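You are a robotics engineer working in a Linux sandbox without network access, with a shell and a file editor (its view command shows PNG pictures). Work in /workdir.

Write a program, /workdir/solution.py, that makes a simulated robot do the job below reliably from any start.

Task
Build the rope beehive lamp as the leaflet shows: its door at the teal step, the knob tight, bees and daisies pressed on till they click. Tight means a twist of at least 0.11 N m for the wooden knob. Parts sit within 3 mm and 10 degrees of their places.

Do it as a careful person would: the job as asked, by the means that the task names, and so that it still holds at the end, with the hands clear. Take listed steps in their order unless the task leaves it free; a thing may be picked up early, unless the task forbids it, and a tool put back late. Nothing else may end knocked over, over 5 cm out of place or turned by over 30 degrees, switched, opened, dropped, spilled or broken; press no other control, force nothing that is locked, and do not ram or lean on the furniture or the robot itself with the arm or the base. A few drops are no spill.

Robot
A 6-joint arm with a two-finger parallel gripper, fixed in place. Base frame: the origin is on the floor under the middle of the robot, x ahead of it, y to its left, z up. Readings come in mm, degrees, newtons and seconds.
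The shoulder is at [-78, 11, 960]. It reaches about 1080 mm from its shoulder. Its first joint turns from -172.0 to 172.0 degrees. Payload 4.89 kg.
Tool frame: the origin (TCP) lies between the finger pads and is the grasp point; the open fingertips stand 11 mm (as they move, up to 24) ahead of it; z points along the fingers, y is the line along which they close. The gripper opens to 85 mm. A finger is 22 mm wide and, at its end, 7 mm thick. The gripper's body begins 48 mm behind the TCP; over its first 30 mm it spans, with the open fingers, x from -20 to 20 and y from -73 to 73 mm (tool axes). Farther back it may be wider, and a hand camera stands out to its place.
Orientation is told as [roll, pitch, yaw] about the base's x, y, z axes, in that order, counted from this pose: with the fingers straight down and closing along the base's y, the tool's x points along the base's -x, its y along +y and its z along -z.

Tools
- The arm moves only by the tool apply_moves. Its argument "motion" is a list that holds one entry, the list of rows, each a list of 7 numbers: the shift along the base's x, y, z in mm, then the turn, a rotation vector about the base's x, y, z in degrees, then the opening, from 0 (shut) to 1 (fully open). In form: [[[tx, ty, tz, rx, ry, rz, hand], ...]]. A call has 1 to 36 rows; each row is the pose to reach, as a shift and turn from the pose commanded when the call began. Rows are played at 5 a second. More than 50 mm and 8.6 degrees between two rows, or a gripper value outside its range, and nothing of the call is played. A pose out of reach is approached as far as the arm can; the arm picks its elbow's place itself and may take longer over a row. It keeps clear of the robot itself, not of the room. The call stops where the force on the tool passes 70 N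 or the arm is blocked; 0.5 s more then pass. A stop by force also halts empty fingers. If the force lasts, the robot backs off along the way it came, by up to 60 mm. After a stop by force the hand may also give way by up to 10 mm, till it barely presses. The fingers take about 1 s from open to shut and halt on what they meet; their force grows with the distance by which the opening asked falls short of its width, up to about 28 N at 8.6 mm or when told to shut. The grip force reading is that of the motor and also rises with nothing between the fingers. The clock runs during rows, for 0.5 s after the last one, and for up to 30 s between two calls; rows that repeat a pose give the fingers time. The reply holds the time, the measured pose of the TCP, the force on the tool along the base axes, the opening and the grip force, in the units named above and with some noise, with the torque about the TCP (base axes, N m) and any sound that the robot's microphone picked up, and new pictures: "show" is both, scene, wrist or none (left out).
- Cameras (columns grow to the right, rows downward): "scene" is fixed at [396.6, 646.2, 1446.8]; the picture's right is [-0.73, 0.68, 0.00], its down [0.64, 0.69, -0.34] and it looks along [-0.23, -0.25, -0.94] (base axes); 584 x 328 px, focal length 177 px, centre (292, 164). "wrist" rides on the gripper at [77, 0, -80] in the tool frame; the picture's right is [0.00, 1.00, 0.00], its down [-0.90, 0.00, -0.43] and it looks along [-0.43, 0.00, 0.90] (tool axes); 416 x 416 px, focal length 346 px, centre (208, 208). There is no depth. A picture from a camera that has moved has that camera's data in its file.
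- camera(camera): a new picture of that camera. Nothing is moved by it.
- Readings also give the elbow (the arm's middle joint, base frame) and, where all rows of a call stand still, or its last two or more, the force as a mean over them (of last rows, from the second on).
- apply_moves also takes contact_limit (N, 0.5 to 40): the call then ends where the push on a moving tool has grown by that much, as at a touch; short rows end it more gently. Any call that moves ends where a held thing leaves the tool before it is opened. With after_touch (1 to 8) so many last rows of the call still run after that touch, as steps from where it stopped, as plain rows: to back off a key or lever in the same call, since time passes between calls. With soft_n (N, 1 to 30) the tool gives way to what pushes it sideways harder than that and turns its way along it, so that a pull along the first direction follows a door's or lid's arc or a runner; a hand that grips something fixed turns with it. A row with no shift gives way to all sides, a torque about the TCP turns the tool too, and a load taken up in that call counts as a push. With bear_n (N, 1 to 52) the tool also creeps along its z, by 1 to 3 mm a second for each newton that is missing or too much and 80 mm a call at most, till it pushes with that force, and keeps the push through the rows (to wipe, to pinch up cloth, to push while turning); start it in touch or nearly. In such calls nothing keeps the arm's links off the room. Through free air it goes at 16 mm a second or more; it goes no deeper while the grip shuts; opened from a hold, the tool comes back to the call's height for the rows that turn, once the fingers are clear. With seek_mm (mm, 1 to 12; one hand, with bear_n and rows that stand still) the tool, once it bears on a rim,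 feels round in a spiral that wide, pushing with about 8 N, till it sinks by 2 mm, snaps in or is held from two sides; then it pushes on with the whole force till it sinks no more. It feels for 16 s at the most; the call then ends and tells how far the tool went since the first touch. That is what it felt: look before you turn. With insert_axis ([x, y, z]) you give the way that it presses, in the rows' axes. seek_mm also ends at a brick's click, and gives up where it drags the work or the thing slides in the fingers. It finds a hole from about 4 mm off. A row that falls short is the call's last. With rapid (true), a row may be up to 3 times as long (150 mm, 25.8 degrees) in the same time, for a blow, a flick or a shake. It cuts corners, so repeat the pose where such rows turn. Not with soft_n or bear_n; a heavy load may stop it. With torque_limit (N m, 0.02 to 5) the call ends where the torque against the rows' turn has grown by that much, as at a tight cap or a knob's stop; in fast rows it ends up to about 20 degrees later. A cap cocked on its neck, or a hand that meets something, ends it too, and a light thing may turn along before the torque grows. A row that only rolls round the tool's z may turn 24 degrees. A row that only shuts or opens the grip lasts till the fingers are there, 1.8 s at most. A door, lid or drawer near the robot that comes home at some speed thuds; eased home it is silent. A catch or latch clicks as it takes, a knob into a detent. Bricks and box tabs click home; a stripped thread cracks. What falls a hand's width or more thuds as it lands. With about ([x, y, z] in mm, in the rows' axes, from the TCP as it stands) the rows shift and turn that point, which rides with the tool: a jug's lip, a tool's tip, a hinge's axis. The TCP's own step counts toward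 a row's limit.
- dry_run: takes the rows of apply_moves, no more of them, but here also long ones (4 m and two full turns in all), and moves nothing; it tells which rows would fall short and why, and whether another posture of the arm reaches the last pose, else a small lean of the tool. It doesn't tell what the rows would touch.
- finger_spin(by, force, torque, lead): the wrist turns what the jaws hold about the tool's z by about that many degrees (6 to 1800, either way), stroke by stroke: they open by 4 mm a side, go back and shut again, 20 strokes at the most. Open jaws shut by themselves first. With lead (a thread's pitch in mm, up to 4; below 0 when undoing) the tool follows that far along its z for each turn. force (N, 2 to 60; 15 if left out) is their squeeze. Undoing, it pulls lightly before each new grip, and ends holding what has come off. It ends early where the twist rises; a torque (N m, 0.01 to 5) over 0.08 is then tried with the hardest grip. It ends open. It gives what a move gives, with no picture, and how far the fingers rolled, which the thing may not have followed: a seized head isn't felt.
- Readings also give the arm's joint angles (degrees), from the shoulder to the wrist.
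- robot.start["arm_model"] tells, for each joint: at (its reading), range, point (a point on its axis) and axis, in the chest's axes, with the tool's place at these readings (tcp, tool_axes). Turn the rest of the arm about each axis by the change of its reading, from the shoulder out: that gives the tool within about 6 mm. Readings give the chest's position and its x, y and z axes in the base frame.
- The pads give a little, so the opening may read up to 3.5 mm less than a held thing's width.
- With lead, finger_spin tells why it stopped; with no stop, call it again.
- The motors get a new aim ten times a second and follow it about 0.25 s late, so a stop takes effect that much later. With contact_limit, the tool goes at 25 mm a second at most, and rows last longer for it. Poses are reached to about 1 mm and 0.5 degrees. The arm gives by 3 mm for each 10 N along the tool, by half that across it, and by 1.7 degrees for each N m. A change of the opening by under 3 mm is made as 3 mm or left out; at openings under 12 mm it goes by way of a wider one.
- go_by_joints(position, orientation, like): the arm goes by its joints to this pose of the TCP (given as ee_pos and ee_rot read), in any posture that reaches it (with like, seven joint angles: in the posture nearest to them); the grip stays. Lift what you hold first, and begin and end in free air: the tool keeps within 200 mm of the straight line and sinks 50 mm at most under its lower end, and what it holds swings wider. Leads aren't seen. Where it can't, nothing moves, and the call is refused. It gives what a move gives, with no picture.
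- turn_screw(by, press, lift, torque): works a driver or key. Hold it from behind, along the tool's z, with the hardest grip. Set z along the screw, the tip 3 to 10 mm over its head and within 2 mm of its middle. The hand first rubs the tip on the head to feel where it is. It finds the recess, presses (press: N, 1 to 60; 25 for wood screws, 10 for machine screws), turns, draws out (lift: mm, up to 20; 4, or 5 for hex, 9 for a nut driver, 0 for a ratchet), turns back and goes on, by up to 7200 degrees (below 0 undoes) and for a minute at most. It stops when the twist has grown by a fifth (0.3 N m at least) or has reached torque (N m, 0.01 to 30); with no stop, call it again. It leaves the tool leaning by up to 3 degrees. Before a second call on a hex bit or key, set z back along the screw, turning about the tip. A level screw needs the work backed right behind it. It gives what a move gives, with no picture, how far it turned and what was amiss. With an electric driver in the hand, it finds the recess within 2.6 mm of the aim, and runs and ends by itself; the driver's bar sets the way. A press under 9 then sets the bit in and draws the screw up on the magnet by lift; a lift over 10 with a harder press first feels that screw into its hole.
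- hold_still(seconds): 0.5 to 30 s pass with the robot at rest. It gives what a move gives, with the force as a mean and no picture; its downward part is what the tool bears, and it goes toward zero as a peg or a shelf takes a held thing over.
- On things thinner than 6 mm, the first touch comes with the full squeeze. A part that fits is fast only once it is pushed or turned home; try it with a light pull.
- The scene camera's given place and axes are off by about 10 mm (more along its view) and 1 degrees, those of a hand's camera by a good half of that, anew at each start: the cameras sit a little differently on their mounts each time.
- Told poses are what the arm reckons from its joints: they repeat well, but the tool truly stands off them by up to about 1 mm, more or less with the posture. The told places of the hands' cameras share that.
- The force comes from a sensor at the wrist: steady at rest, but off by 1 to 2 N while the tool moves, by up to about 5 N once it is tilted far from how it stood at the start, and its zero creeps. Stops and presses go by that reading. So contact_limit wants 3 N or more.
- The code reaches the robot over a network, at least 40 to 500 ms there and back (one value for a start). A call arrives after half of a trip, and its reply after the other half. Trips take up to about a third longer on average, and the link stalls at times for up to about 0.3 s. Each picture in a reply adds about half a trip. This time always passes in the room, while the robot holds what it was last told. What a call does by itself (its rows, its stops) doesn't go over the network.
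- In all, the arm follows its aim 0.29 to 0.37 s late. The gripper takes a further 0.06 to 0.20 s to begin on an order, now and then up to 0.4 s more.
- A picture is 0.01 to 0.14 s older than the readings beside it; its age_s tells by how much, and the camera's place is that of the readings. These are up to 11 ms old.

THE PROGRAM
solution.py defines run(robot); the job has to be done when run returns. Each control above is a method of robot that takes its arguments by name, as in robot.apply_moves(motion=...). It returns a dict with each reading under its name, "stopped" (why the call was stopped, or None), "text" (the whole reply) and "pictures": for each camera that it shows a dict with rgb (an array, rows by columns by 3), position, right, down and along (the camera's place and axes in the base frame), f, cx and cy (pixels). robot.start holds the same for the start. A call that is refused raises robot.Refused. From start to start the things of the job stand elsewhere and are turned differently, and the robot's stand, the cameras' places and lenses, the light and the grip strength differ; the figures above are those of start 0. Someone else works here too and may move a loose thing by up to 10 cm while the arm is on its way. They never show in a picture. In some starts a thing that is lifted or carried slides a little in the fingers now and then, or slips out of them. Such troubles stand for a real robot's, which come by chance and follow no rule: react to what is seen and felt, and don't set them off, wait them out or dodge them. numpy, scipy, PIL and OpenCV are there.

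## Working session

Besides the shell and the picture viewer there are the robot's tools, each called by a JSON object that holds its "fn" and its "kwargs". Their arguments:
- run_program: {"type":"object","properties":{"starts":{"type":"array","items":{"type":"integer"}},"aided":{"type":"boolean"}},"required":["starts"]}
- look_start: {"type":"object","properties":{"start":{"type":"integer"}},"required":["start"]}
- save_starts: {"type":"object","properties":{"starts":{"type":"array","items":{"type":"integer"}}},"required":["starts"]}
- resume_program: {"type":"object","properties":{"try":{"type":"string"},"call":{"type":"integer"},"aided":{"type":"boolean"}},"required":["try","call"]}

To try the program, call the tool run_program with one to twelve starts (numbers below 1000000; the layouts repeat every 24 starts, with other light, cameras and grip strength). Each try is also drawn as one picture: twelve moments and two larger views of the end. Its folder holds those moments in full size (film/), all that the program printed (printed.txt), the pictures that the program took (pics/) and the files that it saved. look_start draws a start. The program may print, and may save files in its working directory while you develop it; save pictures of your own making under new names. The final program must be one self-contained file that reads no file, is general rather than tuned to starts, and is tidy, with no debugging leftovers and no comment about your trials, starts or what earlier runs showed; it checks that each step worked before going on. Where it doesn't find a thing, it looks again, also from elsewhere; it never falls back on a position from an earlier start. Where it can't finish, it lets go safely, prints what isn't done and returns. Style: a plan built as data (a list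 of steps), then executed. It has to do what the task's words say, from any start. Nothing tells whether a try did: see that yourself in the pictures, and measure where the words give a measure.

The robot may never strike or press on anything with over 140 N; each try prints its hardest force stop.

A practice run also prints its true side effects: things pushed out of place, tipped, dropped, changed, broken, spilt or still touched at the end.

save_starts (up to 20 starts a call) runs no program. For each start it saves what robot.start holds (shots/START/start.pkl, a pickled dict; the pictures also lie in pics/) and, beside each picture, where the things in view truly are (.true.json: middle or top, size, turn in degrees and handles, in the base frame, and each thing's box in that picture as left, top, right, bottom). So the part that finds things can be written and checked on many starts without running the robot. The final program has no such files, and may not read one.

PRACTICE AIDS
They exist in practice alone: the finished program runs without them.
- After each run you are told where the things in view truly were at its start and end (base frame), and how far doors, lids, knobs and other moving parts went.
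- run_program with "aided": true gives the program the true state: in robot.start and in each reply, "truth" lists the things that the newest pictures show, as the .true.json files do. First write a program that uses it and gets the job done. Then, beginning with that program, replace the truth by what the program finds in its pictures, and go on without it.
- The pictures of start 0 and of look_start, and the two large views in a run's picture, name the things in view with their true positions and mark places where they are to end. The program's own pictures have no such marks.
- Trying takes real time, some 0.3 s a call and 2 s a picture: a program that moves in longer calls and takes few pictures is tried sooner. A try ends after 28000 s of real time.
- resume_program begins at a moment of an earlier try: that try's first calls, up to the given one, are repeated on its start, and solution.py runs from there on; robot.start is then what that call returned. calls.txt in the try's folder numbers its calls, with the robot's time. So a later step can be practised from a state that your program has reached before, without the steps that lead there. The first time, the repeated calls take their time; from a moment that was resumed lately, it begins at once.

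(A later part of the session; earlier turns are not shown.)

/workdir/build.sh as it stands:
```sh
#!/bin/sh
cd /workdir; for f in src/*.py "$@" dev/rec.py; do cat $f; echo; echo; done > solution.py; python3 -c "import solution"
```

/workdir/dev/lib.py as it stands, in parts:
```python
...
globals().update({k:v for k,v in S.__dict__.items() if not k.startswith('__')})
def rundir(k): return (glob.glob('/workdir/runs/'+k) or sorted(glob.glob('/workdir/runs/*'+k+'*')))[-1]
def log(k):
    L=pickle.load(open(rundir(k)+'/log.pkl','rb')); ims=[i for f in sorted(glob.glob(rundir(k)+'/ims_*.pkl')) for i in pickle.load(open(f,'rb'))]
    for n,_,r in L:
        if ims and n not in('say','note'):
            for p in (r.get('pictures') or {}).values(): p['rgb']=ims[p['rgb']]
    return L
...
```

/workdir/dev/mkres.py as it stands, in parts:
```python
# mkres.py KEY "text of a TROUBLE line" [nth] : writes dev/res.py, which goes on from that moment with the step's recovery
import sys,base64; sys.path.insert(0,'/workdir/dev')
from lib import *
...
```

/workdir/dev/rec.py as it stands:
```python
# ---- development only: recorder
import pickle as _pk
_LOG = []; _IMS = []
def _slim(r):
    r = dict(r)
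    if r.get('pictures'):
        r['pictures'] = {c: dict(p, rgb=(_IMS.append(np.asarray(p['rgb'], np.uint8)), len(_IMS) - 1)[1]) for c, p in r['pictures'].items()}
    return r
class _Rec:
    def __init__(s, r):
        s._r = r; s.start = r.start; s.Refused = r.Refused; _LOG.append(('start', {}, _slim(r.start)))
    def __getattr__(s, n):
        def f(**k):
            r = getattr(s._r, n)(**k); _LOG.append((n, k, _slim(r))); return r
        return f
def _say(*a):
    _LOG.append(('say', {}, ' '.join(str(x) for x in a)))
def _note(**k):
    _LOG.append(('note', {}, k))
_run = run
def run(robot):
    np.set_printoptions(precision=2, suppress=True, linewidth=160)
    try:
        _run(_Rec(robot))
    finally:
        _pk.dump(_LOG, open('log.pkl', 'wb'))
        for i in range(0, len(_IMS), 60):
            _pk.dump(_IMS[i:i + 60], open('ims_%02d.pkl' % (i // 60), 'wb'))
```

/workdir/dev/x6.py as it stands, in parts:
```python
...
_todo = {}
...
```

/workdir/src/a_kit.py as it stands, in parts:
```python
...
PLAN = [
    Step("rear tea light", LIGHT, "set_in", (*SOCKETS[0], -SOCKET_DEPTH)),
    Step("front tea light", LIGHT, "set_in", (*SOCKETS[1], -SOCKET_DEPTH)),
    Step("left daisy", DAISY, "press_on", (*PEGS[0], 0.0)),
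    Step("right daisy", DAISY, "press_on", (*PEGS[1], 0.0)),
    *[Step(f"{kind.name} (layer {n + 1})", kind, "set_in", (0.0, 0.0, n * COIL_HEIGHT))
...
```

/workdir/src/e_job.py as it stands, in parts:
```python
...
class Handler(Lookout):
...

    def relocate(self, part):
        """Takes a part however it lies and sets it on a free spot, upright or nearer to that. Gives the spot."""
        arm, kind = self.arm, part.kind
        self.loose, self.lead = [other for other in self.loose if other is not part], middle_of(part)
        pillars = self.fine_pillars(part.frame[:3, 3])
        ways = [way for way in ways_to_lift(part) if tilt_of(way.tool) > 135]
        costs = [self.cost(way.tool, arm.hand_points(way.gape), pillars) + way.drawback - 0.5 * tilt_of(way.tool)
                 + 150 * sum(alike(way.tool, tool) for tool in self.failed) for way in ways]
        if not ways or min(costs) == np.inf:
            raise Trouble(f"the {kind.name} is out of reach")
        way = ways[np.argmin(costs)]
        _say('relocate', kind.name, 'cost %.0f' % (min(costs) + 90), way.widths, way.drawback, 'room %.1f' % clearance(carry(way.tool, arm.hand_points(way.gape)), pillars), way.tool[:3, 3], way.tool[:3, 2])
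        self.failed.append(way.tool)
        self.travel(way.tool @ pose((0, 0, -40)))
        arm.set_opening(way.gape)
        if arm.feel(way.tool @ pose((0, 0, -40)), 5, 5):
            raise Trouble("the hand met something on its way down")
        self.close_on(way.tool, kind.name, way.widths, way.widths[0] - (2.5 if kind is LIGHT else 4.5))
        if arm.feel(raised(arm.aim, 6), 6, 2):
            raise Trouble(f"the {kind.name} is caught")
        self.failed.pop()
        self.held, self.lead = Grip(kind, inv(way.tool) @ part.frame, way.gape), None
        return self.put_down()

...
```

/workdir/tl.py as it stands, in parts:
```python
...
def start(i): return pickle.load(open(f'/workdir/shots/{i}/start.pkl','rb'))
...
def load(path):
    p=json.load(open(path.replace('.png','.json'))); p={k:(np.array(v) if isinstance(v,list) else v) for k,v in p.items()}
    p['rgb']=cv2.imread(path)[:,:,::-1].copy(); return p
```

{"fn": "run_program", "kwargs": {"starts": [19,20,21,22,23,38], "aided": true}}

```text
start 19: the program ran to its end; ended at 801 s after 356 calls; force stops 0; side effects: none; picture: runs/031_start19/film.png
truly, at the start (base frame, mm): wood slice base middle [713.0, 250.0, 815.0], turned -90.0 degrees; battery tea light middle [560.0, 290.0, 756.0], turned 136.0 degrees; battery tea light middle [616.0, 404.0, 756.0], turned 102.0 degrees; door rope coil middle [539.0, 579.0, 748.0], turned -94.0 degrees; door rope coil middle [633.0, -117.0, 748.0], turned -154.0 degrees; wide rope coil middle [719.0, 616.0, 748.0], turned -126.0 degrees; broad rope coil middle [819.0, -85.0, 748.0], turned -93.0 degrees; middle rope coil middle [726.0, 428.0, 748.0], turned -84.0 degrees; narrow rope coil middle [733.0, 68.0, 748.0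], turned -100.0 degrees; top rope coil middle [546.0, 436.0, 748.0], turned -74.0 degrees; wooden knob middle [604.0, 92.0, 753.0], turned -92.0 degrees; resin bee middle [533.0, 207.0, 747.0], turned -127.0 degrees; resin bee middle [538.0, 76.0, 747.0], turned 39.0 degrees; wooden daisy middle [493.0, 353.0, 747.0], turned 123.0 degrees; wooden daisy middle [636.0, 5.0, 747.0], turned -83.0 degrees
truly, at the end (base frame, mm): wood slice base middle [713.0, 250.0, 815.0], turned -90.0 degrees; battery tea light middle [683.0, 251.0, 783.0], turned 87.0 degrees; door rope coil middle [715.0, 250.0, 795.0], turned -90.0 degrees; door rope coil middle [714.0, 250.0, 780.0], turned -90.0 degrees; wide rope coil middle [713.0, 250.0, 811.0], turned -91.0 degrees; broad rope coil middle [713.0, 250.0, 826.0], turned -86.0 degrees; middle rope coil middle [713.0, 250.0, 842.0], turned 90.0 degrees; narrow rope coil middle [714.0, 250.0, 857.0], turned -90.0 degrees; top rope coil middle [713.0, 250.0, 873.0], turned -90.0 degrees; wooden knob middle [713.0, 250.0, 895.0], turned -85.0 degrees; wooden daisy middle [644.0, 197.0, 780.0], turned -55.0 degrees
The lamp is built.

start 20: the program ran to its end; ended at 875 s after 386 calls; force stops 0; side effects: none; picture: runs/031_start20/film.png
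truly, at the start (base frame, mm): wood slice base middle [327.0, 681.0, 815.0], turned -45.0 degrees; battery tea light middle [208.0, 596.0, 756.0], turned 88.0 degrees; battery tea light middle [103.0, 588.0, 756.0], turned 81.0 degrees; door rope coil middle [24.0, 824.0, 748.0], turned 135.0 degrees; door rope coil middle [445.0, 295.0, 748.0], turned 68.0 degrees; wide rope coil middle [119.0, 961.0, 748.0], turned -115.0 degrees; broad rope coil middle [610.0, 429.0, 748.0], turned 150.0 degrees; middle rope coil middle [232.0, 847.0, 748.0], turned -15.0 degrees; narrow rope coil middle [426.0, 531.0, 748.0], turned -31.0 degrees; top rope coil middle [106.0, 690.0, 748.0], turned 37.0 degrees; wooden knob middle [529.0, 603.0, 753.0], turned -57.0 degrees; resin bee middle [274.0, 528.0, 747.0], turned 25.0 degrees; resin bee middle [325.0, 438.0, 747.0], turned 90.0 degrees; resin bee middle [344.0, 362.0, 747.0], turned -111.0 degrees; wooden daisy middle [156.0, 551.0, 747.0], turned -60.0 degrees; wooden daisy middle [227.0, 463.0, 747.0], turned 53.0 degrees
truly, at the end (base frame, mm): wood slice base middle [328.0, 681.0, 815.0], turned -45.0 degrees; battery tea light middle [306.0, 660.0, 783.0], turned 51.0 degrees; door rope coil middle [329.0, 683.0, 780.0], turned -45.0 degrees; door rope coil middle [329.0, 683.0, 795.0], turned -45.0 degrees; wide rope coil middle [328.0, 682.0, 811.0], turned -45.0 degrees; broad rope coil middle [328.0, 682.0, 826.0], turned 135.0 degrees; middle rope coil middle [328.0, 681.0, 842.0], turned 135.0 degrees; narrow rope coil middle [328.0, 681.0, 857.0], turned -45.0 degrees; top rope coil middle [328.0, 681.0, 873.0], turned 135.0 degrees; wooden knob middle [328.0, 681.0, 895.0], turned -99.0 degrees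; resin bee middle [258.0, 734.0, 809.0], turned -45.0 degrees; resin bee middle [414.0, 674.0, 849.0], turned -45.0 degrees; resin bee middle [380.0, 612.0, 824.0], turned -45.0 degrees; wooden daisy middle [241.0, 671.0, 780.0], turned -81.0 degrees; wooden daisy middle [317.0, 595.0, 780.0], turned 136.0 degrees
The lamp is built.

start 21: the program ran to its end; ended at 929 s after 364 calls; force stops 0; side effects: none; picture: runs/031_start21/film.png
truly, at the start (base frame, mm): wood slice base middle [663.0, 250.0, 815.0], turned -90.0 degrees; battery tea light middle [432.0, 380.0, 756.0], turned -164.0 degrees; battery tea light middle [515.0, 473.0, 756.0], turned -26.0 degrees; door rope coil middle [497.0, 593.0, 748.0], turned 111.0 degrees; door rope coil middle [523.0, -51.0, 748.0], turned -111.0 degrees; wide rope coil middle [665.0, 584.0, 748.0], turned -92.0 degrees; broad rope coil middle [744.0, -78.0, 748.0], turned 34.0 degrees; middle rope coil middle [713.0, 435.0, 748.0], turned -60.0 degrees; narrow rope coil middle [695.0, 78.0, 748.0], turned -99.0 degrees; top rope coil middle [589.0, 453.0, 748.0], turned -118.0 degrees; wooden knob middle [577.0, 80.0, 753.0], turned 4.0 degrees; resin bee middle [505.0, 252.0, 747.0], turned -175.0 degrees; resin bee middle [458.0, 179.0, 747.0], turned -48.0 degrees; resin bee middle [515.0, 147.0, 747.0], turned 148.0 degrees; wooden daisy middle [493.0, 410.0, 747.0], turned 102.0 degrees; wooden daisy middle [503.0, 332.0, 747.0], turned -27.0 degrees
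truly, at the end (base frame, mm): wood slice base middle [663.0, 250.0, 815.0], turned -90.0 degrees; battery tea light middle [633.0, 250.0, 783.0], turned -26.0 degrees; door rope coil middle [665.0, 250.0, 795.0], turned -90.0 degrees; door rope coil middle [665.0, 250.0, 780.0], turned -91.0 degrees; wide rope coil middle [663.0, 250.0, 811.0], turned 90.0 degrees; broad rope coil middle [663.0, 250.0, 826.0], turned 90.0 degrees; middle rope coil middle [663.0, 250.0, 842.0], turned 90.0 degrees; narrow rope coil middle [663.0, 250.0, 857.0], turned -90.0 degrees; top rope coil middle [663.0, 250.0, 873.0], turned -90.0 degrees; wooden knob middle [663.0, 250.0, 895.0], turned -3.0 degrees; resin bee middle [719.0, 183.0, 849.0], turned -90.0 degrees; resin bee middle [651.0, 336.0, 809.0], turned -90.0 degrees; resin bee middle [651.0, 164.0, 824.0], turned -90.0 degrees; wooden daisy middle [595.0, 196.0, 780.0], turned 161.0 degrees; wooden daisy middle [595.0, 304.0, 780.0], turned -90.0 degrees
The lamp is built.

start 22: the program ran to its end; ended at 966 s after 382 calls; force stops 0; side effects: none; picture: runs/031_start22/film.png
truly, at the start (base frame, mm): wood slice base middle [327.0, 681.0, 815.0], turned -45.0 degrees; battery tea light middle [191.0, 589.0, 756.0], turned -44.0 degrees; battery tea light middle [137.0, 638.0, 756.0], turned -83.0 degrees; door rope coil middle [2.0, 815.0, 748.0], turned -39.0 degrees; door rope coil middle [455.0, 316.0, 748.0], turned -119.0 degrees; wide rope coil middle [99.0, 974.0, 748.0], turned -178.0 degrees; broad rope coil middle [715.0, 538.0, 748.0], turned 178.0 degrees; middle rope coil middle [234.0, 846.0, 748.0], turned -56.0 degrees; narrow rope coil middle [460.0, 558.0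, 748.0], turned -33.0 degrees; top rope coil middle [147.0, 762.0, 748.0], turned -70.0 degrees; wooden knob middle [418.0, 453.0, 753.0], turned 41.0 degrees; resin bee middle [181.0, 527.0, 747.0], turned 22.0 degrees; resin bee middle [238.0, 557.0, 747.0], turned 168.0 degrees; resin bee middle [295.0, 472.0, 747.0], turned 56.0 degrees; wooden daisy middle [75.0, 690.0, 747.0], turned 26.0 degrees; wooden daisy middle [606.0, 461.0, 747.0], turned -162.0 degrees
truly, at the end (base frame, mm): wood slice base middle [327.0, 681.0, 815.0], turned -46.0 degrees; battery tea light middle [306.0, 660.0, 783.0], turned -98.0 degrees; door rope coil middle [328.0, 682.0, 795.0], turned -46.0 degrees; door rope coil middle [328.0, 682.0, 780.0], turned -47.0 degrees; wide rope coil middle [327.0, 681.0, 811.0], turned -46.0 degrees; broad rope coil middle [327.0, 681.0, 826.0], turned 136.0 degrees; middle rope coil middle [327.0, 681.0, 842.0], turned 135.0 degrees; narrow rope coil middle [327.0, 681.0, 857.0], turned -46.0 degrees; top rope coil middle [327.0, 681.0, 873.0], turned -46.0 degrees; wooden knob middle [327.0, 681.0, 895.0], turned 41.0 degrees; resin bee middle [258.0, 734.0, 809.0], turned -45.0 degrees; resin bee middle [379.0, 611.0, 824.0], turned -46.0 degrees; resin bee middle [414.0, 673.0, 849.0], turned -45.0 degrees; wooden daisy middle [241.0, 671.0, 780.0], turned -44.0 degrees; wooden daisy middle [316.0, 595.0, 780.0], turned -117.0 degrees
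The lamp is built.

start 23: the program ran to its end; ended at 831 s after 354 calls; force stops 0; side effects: none; picture: runs/031_start23/film.png
truly, at the start (base frame, mm): wood slice base middle [663.0, 350.0, 815.0], turned -90.0 degrees; battery tea light middle [469.0, 388.0, 756.0], turned -35.0 degrees; battery tea light middle [487.0, 549.0, 756.0], turned -85.0 degrees; door rope coil middle [494.0, 674.0, 748.0], turned 92.0 degrees; door rope coil middle [551.0, -5.0, 748.0], turned -123.0 degrees; wide rope coil middle [652.0, 688.0, 748.0], turned -103.0 degrees; broad rope coil middle [744.0, 21.0, 748.0], turned -84.0 degrees; middle rope coil middle [713.0, 535.0, 748.0], turned -60.0 degrees; narrow rope coil middle [681.0, 167.0, 748.0], turned -86.0 degrees; top rope coil middle [558.0, 514.0, 748.0], turned 94.0 degrees; wooden knob middle [603.0, 183.0, 753.0], turned -21.0 degrees; resin bee middle [506.0, 297.0, 747.0], turned 123.0 degrees; resin bee middle [482.0, 145.0, 747.0], turned -167.0 degrees; resin bee middle [491.0, 197.0, 747.0], turned 25.0 degrees; wooden daisy middle [449.0, 490.0, 747.0], turned -14.0 degrees; wooden daisy middle [597.0, 125.0, 747.0], turned -106.0 degrees
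truly, at the end (base frame, mm): wood slice base middle [662.0, 350.0, 815.0], turned -90.0 degrees; battery tea light middle [633.0, 350.0, 783.0], turned -80.0 degrees; door rope coil middle [664.0, 350.0, 795.0], turned -90.0 degrees; door rope coil middle [664.0, 350.0, 780.0], turned -90.0 degrees; wide rope coil middle [662.0, 350.0, 811.0], turned 90.0 degrees; broad rope coil middle [663.0, 350.0, 826.0], turned -90.0 degrees; middle rope coil middle [663.0, 350.0, 842.0], turned 90.0 degrees; narrow rope coil middle [662.0, 350.0, 857.0], turned -90.0 degrees; top rope coil middle [662.0, 350.0, 873.0], turned 90.0 degrees; wooden knob middle [662.0, 350.0, 895.0], turned -36.0 degrees; wooden daisy middle [594.0, 404.0, 780.0], turned -54.0 degrees; wooden daisy middle [594.0, 297.0, 780.0], turned -54.0 degrees
The lamp is built.

start 38: the program ran to its end; ended at 883 s after 372 calls; force stops 0; side effects: none; picture: runs/031_start38/film.png
truly, at the start (base frame, mm): wood slice base middle [363.0, 646.0, 815.0], turned -45.0 degrees; battery tea light middle [72.0, 664.0, 756.0], turned 147.0 degrees; battery tea light middle [260.0, 508.0, 756.0], turned -67.0 degrees; door rope coil middle [27.0, 756.0, 748.0], turned -47.0 degrees; door rope coil middle [487.0, 318.0, 748.0], turned 81.0 degrees; wide rope coil middle [221.0, 974.0, 748.0], turned -26.0 degrees; broad rope coil middle [687.0, 507.0, 748.0], turned 69.0 degrees; middle rope coil middle [267.0, 812.0, 748.0], turned -15.0 degrees; narrow rope coil middle [530.0, 556.0, 748.0], turned -120.0 degrees; top rope coil middle [152.0, 698.0, 748.0], turned 35.0 degrees; wooden knob middle [417.0, 469.0, 753.0], turned -32.0 degrees; resin bee middle [202.0,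 590.0, 747.0], turned 79.0 degrees; resin bee middle [193.0, 509.0, 747.0], turned 53.0 degrees; resin bee middle [344.0, 362.0, 747.0], turned -42.0 degrees; wooden daisy middle [109.0, 618.0, 747.0], turned 94.0 degrees; wooden daisy middle [306.0, 447.0, 747.0], turned -6.0 degrees
truly, at the end (base frame, mm): wood slice base middle [366.0, 646.0, 815.0], turned -45.0 degrees; battery tea light middle [345.0, 624.0, 783.0], turned 131.0 degrees; door rope coil middle [367.0, 647.0, 795.0], turned -45.0 degrees; door rope coil middle [367.0, 647.0, 780.0], turned -45.0 degrees; wide rope coil middle [366.0, 646.0, 811.0], turned 135.0 degrees; broad rope coil middle [366.0, 646.0, 826.0], turned 136.0 degrees; middle rope coil middle [366.0, 646.0, 842.0], turned 136.0 degrees; narrow rope coil middle [366.0, 645.0, 857.0], turned -44.0 degrees; top rope coil middle [366.0, 645.0, 873.0], turned 136.0 degrees; wooden knob middle [366.0, 646.0, 895.0], turned -23.0 degrees; resin bee middle [453.0, 638.0, 849.0], turned -45.0 degrees; resin bee middle [296.0, 697.0, 809.0], turned -45.0 degrees; resin bee middle [419.0, 576.0, 824.0], turned -44.0 degrees; wooden daisy middle [356.0, 559.0, 780.0], turned 99.0 degrees; wooden daisy middle [280.0, 634.0, 780.0], turned -81.0 degrees
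The lamp is built.
```

```bash
cd /workdir; cat > dev/d2.py <<'E'
# random drill: a few parts are let go somewhere on their normal way
ATTEMPTS = 5
def run(robot):
    rng = np.random.default_rng(int(np.asarray(robot.start['pictures']['scene']['rgb'], np.int64).sum()))
    for i in rng.choice(len(PLAN), 4, replace=False):
        _todo[PLAN[i].name] = [("path", round(rng.uniform(0.15, 1.0), 2), tuple(np.r_[rng.uniform(-9, 9, 2), 0].round().tolist()))]
    _plain_run(robot)
E
echo "_plain_run = run" > dev/keep.py
cat > dev/dsum.py <<'E'
import sys; sys.path.insert(0,'/workdir/dev')
from lib import *
import os
for d in sorted(glob.glob('/workdir/runs/'+sys.argv[1]+'*'),key=lambda d:int(d.split('start')[-1])):
    L=pickle.load(open(d+'/log.pkl','rb')); print('==',os.path.basename(d)); line=None
    for n,k,r in L:
        if n!='say': continue
        w=r.split()
        if w[0]=='SPOIL' or (w[0]=='TROUBLE' and line is None): 
            if line: print('  ',line[:330])
            line=' '.join(w[1:4])+':'
        if line is None: continue
        if w[0]=='drop': line+=' from r%.0f z%.0f'%(lambda p:(np.hypot(*p[:2]),p[2]))([float(x) for x in r.split('[')[1].strip(']').split()])
        if w[0]=='TROUBLE' and 'purpose' not in r: line+=' !'+' '.join(w[-5:])
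        if w[0]=='examine': line+=' ex(t%s m%s)'%(w[w.index('tilt')+1],w[-1])
        if w[0]=='relocate': line+=' REL(room %s)'%w[w.index('room')+1]
        if w[0]=='take': line+=' take'
        if w[0]=='inspect' and line.endswith('take'): print('  ',line[:330]); line=None
    if line: print('  ',line[:400])
E
./build.sh dev/keep.py dev/x6.py dev/d2.py
```

```text
(no output)
```

{"fn": "run_program", "kwargs": {"starts": [24,25,26,27,28,29], "aided": true}}

```text
start 24: the program ran to its end; ended at 2104 s after 805 calls; force stops 0; side effects: none; picture: runs/032_start24/film.png
truly, at the start (base frame, mm): wood slice base middle [433.0, 716.0, 815.0], turned -45.0 degrees; battery tea light middle [557.0, 525.0, 756.0], turned 34.0 degrees; battery tea light middle [54.0, 735.0, 756.0], turned 13.0 degrees; door rope coil middle [128.0, 819.0, 748.0], turned -36.0 degrees; door rope coil middle [626.0, 339.0, 748.0], turned -67.0 degrees; wide rope coil middle [218.0, 960.0, 748.0], turned -25.0 degrees; broad rope coil middle [797.0, 633.0, 748.0], turned 10.0 degrees; middle rope coil middle [305.0, 839.0, 748.0], turned -41.0 degrees; narrow rope coil middle [610.0, 624.0, 748.0], turned -35.0 degrees; top rope coil middle [220.0, 672.0, 748.0], turned 16.0 degrees; wooden knob middle [507.0, 590.0, 753.0], turned -125.0 degrees; resin bee middle [445.0, 531.0, 747.0], turned -146.0 degrees; resin bee middle [371.0, 558.0, 747.0], turned -173.0 degrees; resin bee middle [522.0, 443.0, 747.0], turned -111.0 degrees; wooden daisy middle [283.0, 590.0, 747.0], turned 12.0 degrees; wooden daisy middle [462.0, 470.0, 747.0], turned -179.0 degrees
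truly, at the end (base frame, mm): wood slice base middle [433.0, 716.0, 815.0], turned -45.0 degrees; door rope coil middle [434.0, 717.0, 795.0], turned -45.0 degrees; wide rope coil middle [433.0, 716.0, 811.0], turned 135.0 degrees; broad rope coil middle [433.0, 716.0, 826.0], turned 135.0 degrees; middle rope coil middle [433.0, 716.0, 842.0], turned 136.0 degrees; narrow rope coil middle [433.0, 716.0, 857.0], turned -44.0 degrees; top rope coil middle [433.0, 716.0, 873.0], turned -45.0 degrees; wooden knob middle [433.0, 716.0, 895.0], turned -155.0 degrees; resin bee middle [485.0, 646.0, 824.0], turned -45.0 degrees; resin bee middle [364.0, 768.0, 809.0], turned -45.0 degrees; wooden daisy middle [347.0, 706.0, 780.0], turned -80.0 degrees; wooden daisy middle [422.0, 630.0, 780.0], turned 171.0 degrees; leaflet middle [592.0, 874.0, 873.0], turned -45.0 degrees
left daisy: spoiled on purpose
wide coil (layer 3): spoiled on purpose
broad coil (layer 4): spoiled on purpose
bee on the tall stem: spoiled on purpose
bee on the tall stem: no bee is to be seen
bee on the tall stem: no bee is to be seen
bee on the tall stem: no bee is to be seen
bee on the tall stem: no bee is to be seen
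Stopped: the bee on the tall stem could not be fitted. Not done: bee on the tall stem

start 25: the program ran to its end; ended at 1372 s after 622 calls; force stops 0; side effects: none; picture: runs/032_start25/film.png
truly, at the start (base frame, mm): wood slice base middle [398.0, 681.0, 815.0], turned -45.0 degrees; battery tea light middle [421.0, 404.0, 756.0], turned -125.0 degrees; battery tea light middle [160.0, 738.0, 756.0], turned 104.0 degrees; door rope coil middle [28.0, 789.0, 748.0], turned 48.0 degrees; door rope coil middle [572.0, 302.0, 748.0], turned 72.0 degrees; wide rope coil middle [168.0, 914.0, 748.0], turned -25.0 degrees; broad rope coil middle [624.0, 515.0, 748.0], turned -135.0 degrees; middle rope coil middle [303.0, 847.0, 748.0], turned -15.0 degrees; narrow rope coil middle [498.0, 456.0, 748.0], turned 134.0 degrees; top rope coil middle [240.0, 754.0, 748.0], turned 139.0 degrees; wooden knob middle [542.0, 570.0, 753.0], turned 77.0 degrees; resin bee middle [224.0, 580.0, 747.0], turned 146.0 degrees; resin bee middle [314.0, 518.0, 747.0], turned -167.0 degrees; resin bee middle [297.0, 581.0, 747.0], turned -166.0 degrees; wooden daisy middle [137.0, 649.0, 747.0], turned -163.0 degrees; wooden daisy middle [366.0, 489.0, 747.0], turned 12.0 degrees
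truly, at the end (base frame, mm): wood slice base middle [398.0, 681.0, 815.0], turned -45.0 degrees; battery tea light middle [377.0, 660.0, 783.0], turned 91.0 degrees; door rope coil middle [399.0, 682.0, 780.0], turned -50.0 degrees; door rope coil middle [400.0, 682.0, 795.0], turned -46.0 degrees; wide rope coil middle [398.0, 681.0, 811.0], turned 135.0 degrees; broad rope coil middle [398.0, 681.0, 826.0], turned -45.0 degrees; middle rope coil middle [398.0, 681.0, 842.0], turned 135.0 degrees; narrow rope coil middle [398.0, 681.0, 857.0], turned 135.0 degrees; top rope coil middle [398.0, 681.0, 873.0], turned 135.0 degrees; wooden knob middle [398.0, 681.0, 895.0], turned 78.0 degrees; resin bee middle [329.0, 734.0, 809.0], turned -46.0 degrees; resin bee middle [450.0, 611.0, 824.0], turned -45.0 degrees; resin bee middle [485.0, 673.0, 849.0], turned -45.0 degrees; wooden daisy middle [312.0, 671.0, 780.0], turned 170.0 degrees; wooden daisy middle [387.0, 595.0, 780.0], turned 27.0 degrees
rear tea light: spoiled on purpose
front tea light: the tea light does not go onto its seat
right daisy: spoiled on purpose
top coil (layer 7): spoiled on purpose
knob: the knob has shifted in the fingers
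bee on the tall stem: spoiled on purpose
The lamp is built.

start 26: the program ran to its end; ended at 603 s after 264 calls; force stops 0; side effects: none; picture: runs/032_start26/film.png
truly, at the start (base frame, mm): wood slice base middle [663.0, 250.0, 815.0], turned -90.0 degrees; battery tea light middle [511.0, 252.0, 756.0], turned -9.0 degrees; battery tea light middle [454.0, 89.0, 756.0], turned 155.0 degrees; door rope coil middle [500.0, 573.0, 748.0], turned -91.0 degrees; door rope coil middle [517.0, -40.0, 748.0], turned -140.0 degrees; wide rope coil middle [683.0, 575.0, 748.0], turned -70.0 degrees; broad rope coil middle [776.0, -95.0, 748.0], turned -32.0 degrees; middle rope coil middle [687.0, 435.0, 748.0], turned -65.0 degrees; narrow rope coil middle [718.0, 60.0, 748.0], turned -74.0 degrees; top rope coil middle [510.0, 428.0, 748.0], turned 178.0 degrees; wooden knob middle [620.0, 82.0, 753.0], turned -75.0 degrees; resin bee middle [457.0, 331.0, 747.0], turned 0.0 degrees; resin bee middle [420.0, 164.0, 747.0], turned 62.0 degrees; resin bee middle [521.0, 98.0, 747.0], turned -32.0 degrees; wooden daisy middle [434.0, 440.0, 747.0], turned -49.0 degrees; wooden daisy middle [492.0, 161.0, 747.0], turned -122.0 degrees
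truly, at the end (base frame, mm): wood slice base middle [663.0, 250.0, 815.0], turned -90.0 degrees; battery tea light middle [772.0, 191.0, 756.0], turned 137.0 degrees; battery tea light middle [693.0, 250.0, 783.0], turned -45.0 degrees; door rope coil middle [500.0, 573.0, 748.0], turned -91.0 degrees; door rope coil middle [517.0, -40.0, 748.0], turned -140.0 degrees; wide rope coil middle [683.0, 575.0, 748.0], turned -70.0 degrees; broad rope coil middle [776.0, -95.0, 748.0], turned -32.0 degrees; middle rope coil middle [687.0, 435.0, 748.0], turned -65.0 degrees; narrow rope coil middle [718.0, 60.0, 748.0], turned -74.0 degrees; top rope coil middle [510.0, 428.0, 748.0], turned 178.0 degrees; wooden knob middle [620.0, 82.0, 753.0], turned -75.0 degrees; resin bee middle [457.0, 331.0, 747.0], turned 0.0 degrees; resin bee middle [420.0, 164.0, 747.0], turned 62.0 degrees; resin bee middle [521.0, 98.0, 747.0], turned -32.0 degrees; wooden daisy middle [434.0, 440.0, 747.0], turned -49.0 degrees; wooden daisy middle [492.0, 161.0, 747.0], turned -122.0 degrees
rear tea light: the tea light is not where it was
rear tea light: spoiled on purpose
front tea light: the fingers met something beside the tea light
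front tea light: the fingers met something beside the tea light
front tea light: the fingers met something beside the tea light
front tea light: the fingers met something beside the tea light
front tea light: the fingers met something beside the tea light
Stopped: the front tea light could not be fitted. Not done: front tea light, left daisy, right daisy, door coil (layer 1), door coil (layer 2), wide coil (layer 3), broad coil (layer 4), middle coil (layer 5), narrow coil (layer 6), top coil (layer 7), knob, bee on the short stem, bee on the middle stem, bee on the tall stem

start 27: the program ran to its end; ended at 1123 s after 491 calls; force stops 0; side effects: none; picture: runs/032_start27/film.png
truly, at the start (base frame, mm): wood slice base middle [713.0, 250.0, 815.0], turned -90.0 degrees; battery tea light middle [547.0, 315.0, 756.0], turned -95.0 degrees; battery tea light middle [564.0, 373.0, 756.0], turned 68.0 degrees; door rope coil middle [536.0, 606.0, 748.0], turned -81.0 degrees; door rope coil middle [593.0, -99.0, 748.0], turned -176.0 degrees; wide rope coil middle [793.0, 615.0, 748.0], turned 62.0 degrees; broad rope coil middle [758.0, -74.0, 748.0], turned -158.0 degrees; middle rope coil middle [760.0, 437.0, 748.0], turned -51.0 degrees; narrow rope coil middle [774.0, 85.0, 748.0], turned -87.0 degrees; top rope coil middle [632.0, 451.0, 748.0], turned -33.0 degrees; wooden knob middle [656.0, 68.0, 753.0], turned 68.0 degrees; resin bee middle [542.0, 173.0, 747.0], turned 119.0 degrees; resin bee middle [602.0, 92.0, 747.0], turned -175.0 degrees; resin bee middle [555.0, 22.0, 747.0], turned 119.0 degrees; wooden daisy middle [490.0, 334.0, 747.0], turned 150.0 degrees; wooden daisy middle [496.0, 81.0, 747.0], turned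 155.0 degrees
truly, at the end (base frame, mm): wood slice base middle [713.0, 251.0, 815.0], turned -90.0 degrees; battery tea light middle [683.0, 251.0, 783.0], turned 4.0 degrees; door rope coil middle [714.0, 251.0, 795.0], turned -90.0 degrees; door rope coil middle [715.0, 251.0, 780.0], turned -91.0 degrees; wide rope coil middle [713.0, 251.0, 811.0], turned 90.0 degrees; broad rope coil middle [713.0, 251.0, 826.0], turned -91.0 degrees; middle rope coil middle [713.0, 250.0, 842.0], turned 89.0 degrees; narrow rope coil middle [713.0, 251.0, 857.0], turned -90.0 degrees; top rope coil middle [713.0, 251.0, 873.0], turned -91.0 degrees; wooden knob middle [713.0, 251.0, 895.0], turned 69.0 degrees; resin bee middle [702.0, 337.0, 809.0], turned -91.0 degrees; resin bee middle [700.0, 165.0, 824.0], turned -85.0 degrees; resin bee middle [769.0, 184.0, 849.0], turned -90.0 degrees; wooden daisy middle [645.0, 305.0, 780.0], turned 88.0 degrees; wooden daisy middle [644.0, 197.0, 780.0], turned -127.0 degrees
rear tea light: spoiled on purpose
right daisy: spoiled on purpose
wide coil (layer 3): spoiled on purpose
bee on the tall stem: spoiled on purpose
The lamp is built.

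start 28: the program ran to its end; ended at 1573 s after 629 calls; force stops 0; side effects: none; picture: runs/032_start28/film.png
truly, at the start (base frame, mm): wood slice base middle [663.0, 250.0, 815.0], turned -90.0 degrees; battery tea light middle [523.0, 313.0, 756.0], turned 81.0 degrees; battery tea light middle [459.0, 373.0, 756.0], turned 82.0 degrees; door rope coil middle [509.0, 567.0, 748.0], turned -76.0 degrees; door rope coil middle [574.0, -170.0, 748.0], turned -52.0 degrees; wide rope coil middle [698.0, 575.0, 748.0], turned -75.0 degrees; broad rope coil middle [755.0, -79.0, 748.0], turned 76.0 degrees; middle rope coil middle [713.0, 435.0, 748.0], turned -60.0 degrees; narrow rope coil middle [604.0, 43.0, 748.0], turned -52.0 degrees; top rope coil middle [593.0, 435.0, 748.0], turned -115.0 degrees; wooden knob middle [596.0, -46.0, 753.0], turned -107.0 degrees; resin bee middle [455.0, 202.0, 747.0], turned 176.0 degrees; resin bee middle [504.0, 127.0, 747.0], turned 126.0 degrees; wooden daisy middle [500.0, 37.0, 747.0], turned 64.0 degrees
truly, at the end (base frame, mm): wood slice base middle [663.0, 251.0, 815.0], turned -90.0 degrees; battery tea light middle [633.0, 251.0, 783.0], turned 141.0 degrees; door rope coil middle [665.0, 251.0, 780.0], turned -91.0 degrees; door rope coil middle [664.0, 251.0, 795.0], turned -90.0 degrees; wide rope coil middle [663.0, 251.0, 811.0], turned 90.0 degrees; broad rope coil middle [663.0, 251.0, 826.0], turned 91.0 degrees; middle rope coil middle [663.0, 251.0, 842.0], turned 90.0 degrees; narrow rope coil middle [663.0, 251.0, 857.0], turned 90.0 degrees; top rope coil middle [663.0, 251.0, 873.0], turned -90.0 degrees; wooden knob middle [663.0, 251.0, 895.0], turned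 -78.0 degrees; wooden daisy middle [594.0, 305.0, 780.0], turned -122.0 degrees; wooden daisy middle [594.0, 197.0, 780.0], turned 123.0 degrees
rear tea light: spoiled on purpose
left daisy: spoiled on purpose
left daisy: the part slipped out of the fingers
broad coil (layer 4): spoiled on purpose
broad coil (layer 4): the part slipped out of the fingers
top coil (layer 7): spoiled on purpose
bee on the tall stem: the part slipped out of the fingers
The lamp is built.

start 29: the program ran to its end; ended at 1193 s after 532 calls; force stops 0; side effects: none; picture: runs/032_start29/film.png
truly, at the start (base frame, mm): wood slice base middle [708.0, 284.0, 815.0], turned -94.0 degrees; battery tea light middle [588.0, 96.0, 756.0], turned -147.0 degrees; battery tea light middle [578.0, 11.0, 756.0], turned 34.0 degrees; door rope coil middle [541.0, 627.0, 748.0], turned 6.0 degrees; door rope coil middle [547.0, -105.0, 748.0], turned -8.0 degrees; wide rope coil middle [746.0, 629.0, 748.0], turned -72.0 degrees; broad rope coil middle [716.0, -115.0, 748.0], turned -175.0 degrees; middle rope coil middle [763.0, 485.0, 748.0], turned -60.0 degrees; narrow rope coil middle [764.0, 12.0, 748.0], turned -156.0 degrees; top rope coil middle [634.0, 495.0, 748.0], turned -132.0 degrees; wooden knob middle [676.0, 96.0, 753.0], turned 60.0 degrees; resin bee middle [560.0, 219.0, 747.0], turned 115.0 degrees; resin bee middle [500.0, 170.0, 747.0], turned 65.0 degrees; resin bee middle [551.0, 157.0, 747.0], turned -10.0 degrees; wooden daisy middle [548.0, 497.0, 747.0], turned 103.0 degrees; wooden daisy middle [503.0, 269.0, 747.0], turned 7.0 degrees
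truly, at the end (base frame, mm): wood slice base middle [657.0, 343.0, 815.0], turned -94.0 degrees; battery tea light middle [627.0, 345.0, 783.0], turned 22.0 degrees; door rope coil middle [658.0, 342.0, 780.0], turned -94.0 degrees; door rope coil middle [658.0, 343.0, 795.0], turned -94.0 degrees; wide rope coil middle [657.0, 343.0, 811.0], turned -95.0 degrees; broad rope coil middle [657.0, 343.0, 826.0], turned -94.0 degrees; middle rope coil middle [657.0, 343.0, 842.0], turned 86.0 degrees; narrow rope coil middle [657.0, 343.0, 857.0], turned -94.0 degrees; top rope coil middle [657.0, 343.0, 873.0], turned -94.0 degrees; wooden knob middle [657.0, 343.0, 895.0], turned 42.0 degrees; resin bee middle [638.0, 258.0, 824.0], turned -94.0 degrees; resin bee middle [708.0, 272.0, 849.0], turned -95.0 degrees; resin bee middle [651.0, 430.0, 809.0], turned -94.0 degrees; wooden daisy middle [584.0, 295.0, 780.0], turned 158.0 degrees; wooden daisy middle [592.0, 401.0, 780.0], turned -60.0 degrees
front tea light: spoiled on purpose
wide coil (layer 3): spoiled on purpose
narrow coil (layer 6): spoiled on purpose
top coil (layer 7): spoiled on purpose
The lamp is built.
```

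```bash
cd /workdir; python3 dev/dsum.py 032
```

```text
== 032_start24
   left daisy ('path',: from r107 z19 ex(t162 m0.34) ex(t1 m0.90) take
   wide coil (layer: from r235 z-3 ex(t1 m0.81) take
   broad coil (layer: from r228 z7 ex(t1 m0.83) take
   bee on the: from r88 z89 ex(t99 m0.33) !bee is to be seen ex(t87 m0.31) !bee is to be seen ex(t89 m0.33) !bee is to be seen ex(t79 m0.33) !bee is to be seen
== 032_start25
   rear tea light: from r214 z-12 ex(t10 m0.89) take
   front tea light: !not go onto its seat ex(t9 m0.89) take
   right daisy ('path',: from r145 z13 ex(t3 m0.90) take
   top coil (layer: from r80 z109 ex(t56 m0.78) REL(room 6.6) ex(t4 m0.86) take
   knob the knob: !has shifted in the fingers ex(t3 m0.89) take
   bee on the: from r261 z-11 ex(t7 m0.87) take
== 032_start26
   rear tea light: !is not where it was ex(t4 m0.88) take
   rear tea light: from r21 z123 ex(t95 m0.42) ex(t140 m0.36) ex(t101 m0.54) ex(t150 m0.37) ex(t89 m0.45) ex(t92 m0.42) ex(t89 m0.52) ex(t2 m0.84) take
   front tea light: !something beside the tea light ex(t4 m0.83) take !something beside the tea light ex(t4 m0.84) take !something beside the tea light ex(t4 m0.84) take !something beside the tea light ex(t4 m0.85) take !something beside the tea light
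== 032_start27
   rear tea light: from r150 z-3 ex(t2 m0.90) take
   right daisy ('path',: from r226 z-12 ex(t3 m0.90) take
   wide coil (layer: from r270 z-11 ex(t1 m0.84) take
   bee on the: from r189 z-11 ex(t4 m0.88) take
== 032_start28
   rear tea light: from r21 z123 ex(t7 m0.83) REL(room 8.3) ex(t3 m0.91) take
   left daisy ('path',: from r144 z12 ex(t15 m0.86) REL(room 6.7) !slipped out of the fingers ex(t11 m0.86) take
   broad coil (layer: from r186 z49 ex(t0 m0.85) take !slipped out of the fingers ex(t0 m0.85) take
   top coil (layer: from r56 z129 ex(t59 m0.75) REL(room 5.6) ex(t4 m0.85) take
   bee on the: !slipped out of the fingers ex(t91 m0.89) REL(room 12.4) ex(t94 m0.88) REL(room 8.4) ex(t1 m0.87) take
== 032_start29
   front tea light: from r208 z-12 ex(t8 m0.89) take
   wide coil (layer: from r284 z7 ex(t0 m0.82) take
   narrow coil (layer: from r275 z7 ex(t2 m0.82) take
   top coil (layer: from r141 z29 ex(t1 m0.80) take
```

```bash
cd /workdir; ls; wc -l src/*.py; cat build.sh; ls runs | tail -15
```

```text
__pycache__
build.sh
dev
m.png
m0.png
pics
runs
shots
solution.py
src
src_v1
start0
tl.py
  165 src/a_kit.py
  234 src/b_fit.py
  159 src/c_find.py
  147 src/c_stray.py
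  175 src/d_arm.py
  855 src/e_job.py
 1735 total
#!/bin/sh
cd /workdir; for f in src/*.py "$@" dev/rec.py; do cat $f; echo; echo; done > solution.py; python3 -c "import solution"
029_start17
029_start18
030_start14
031_start19
031_start20
031_start21
031_start22
031_start23
031_start38
032_start24
032_start25
032_start26
032_start27
032_start28
032_start29
```

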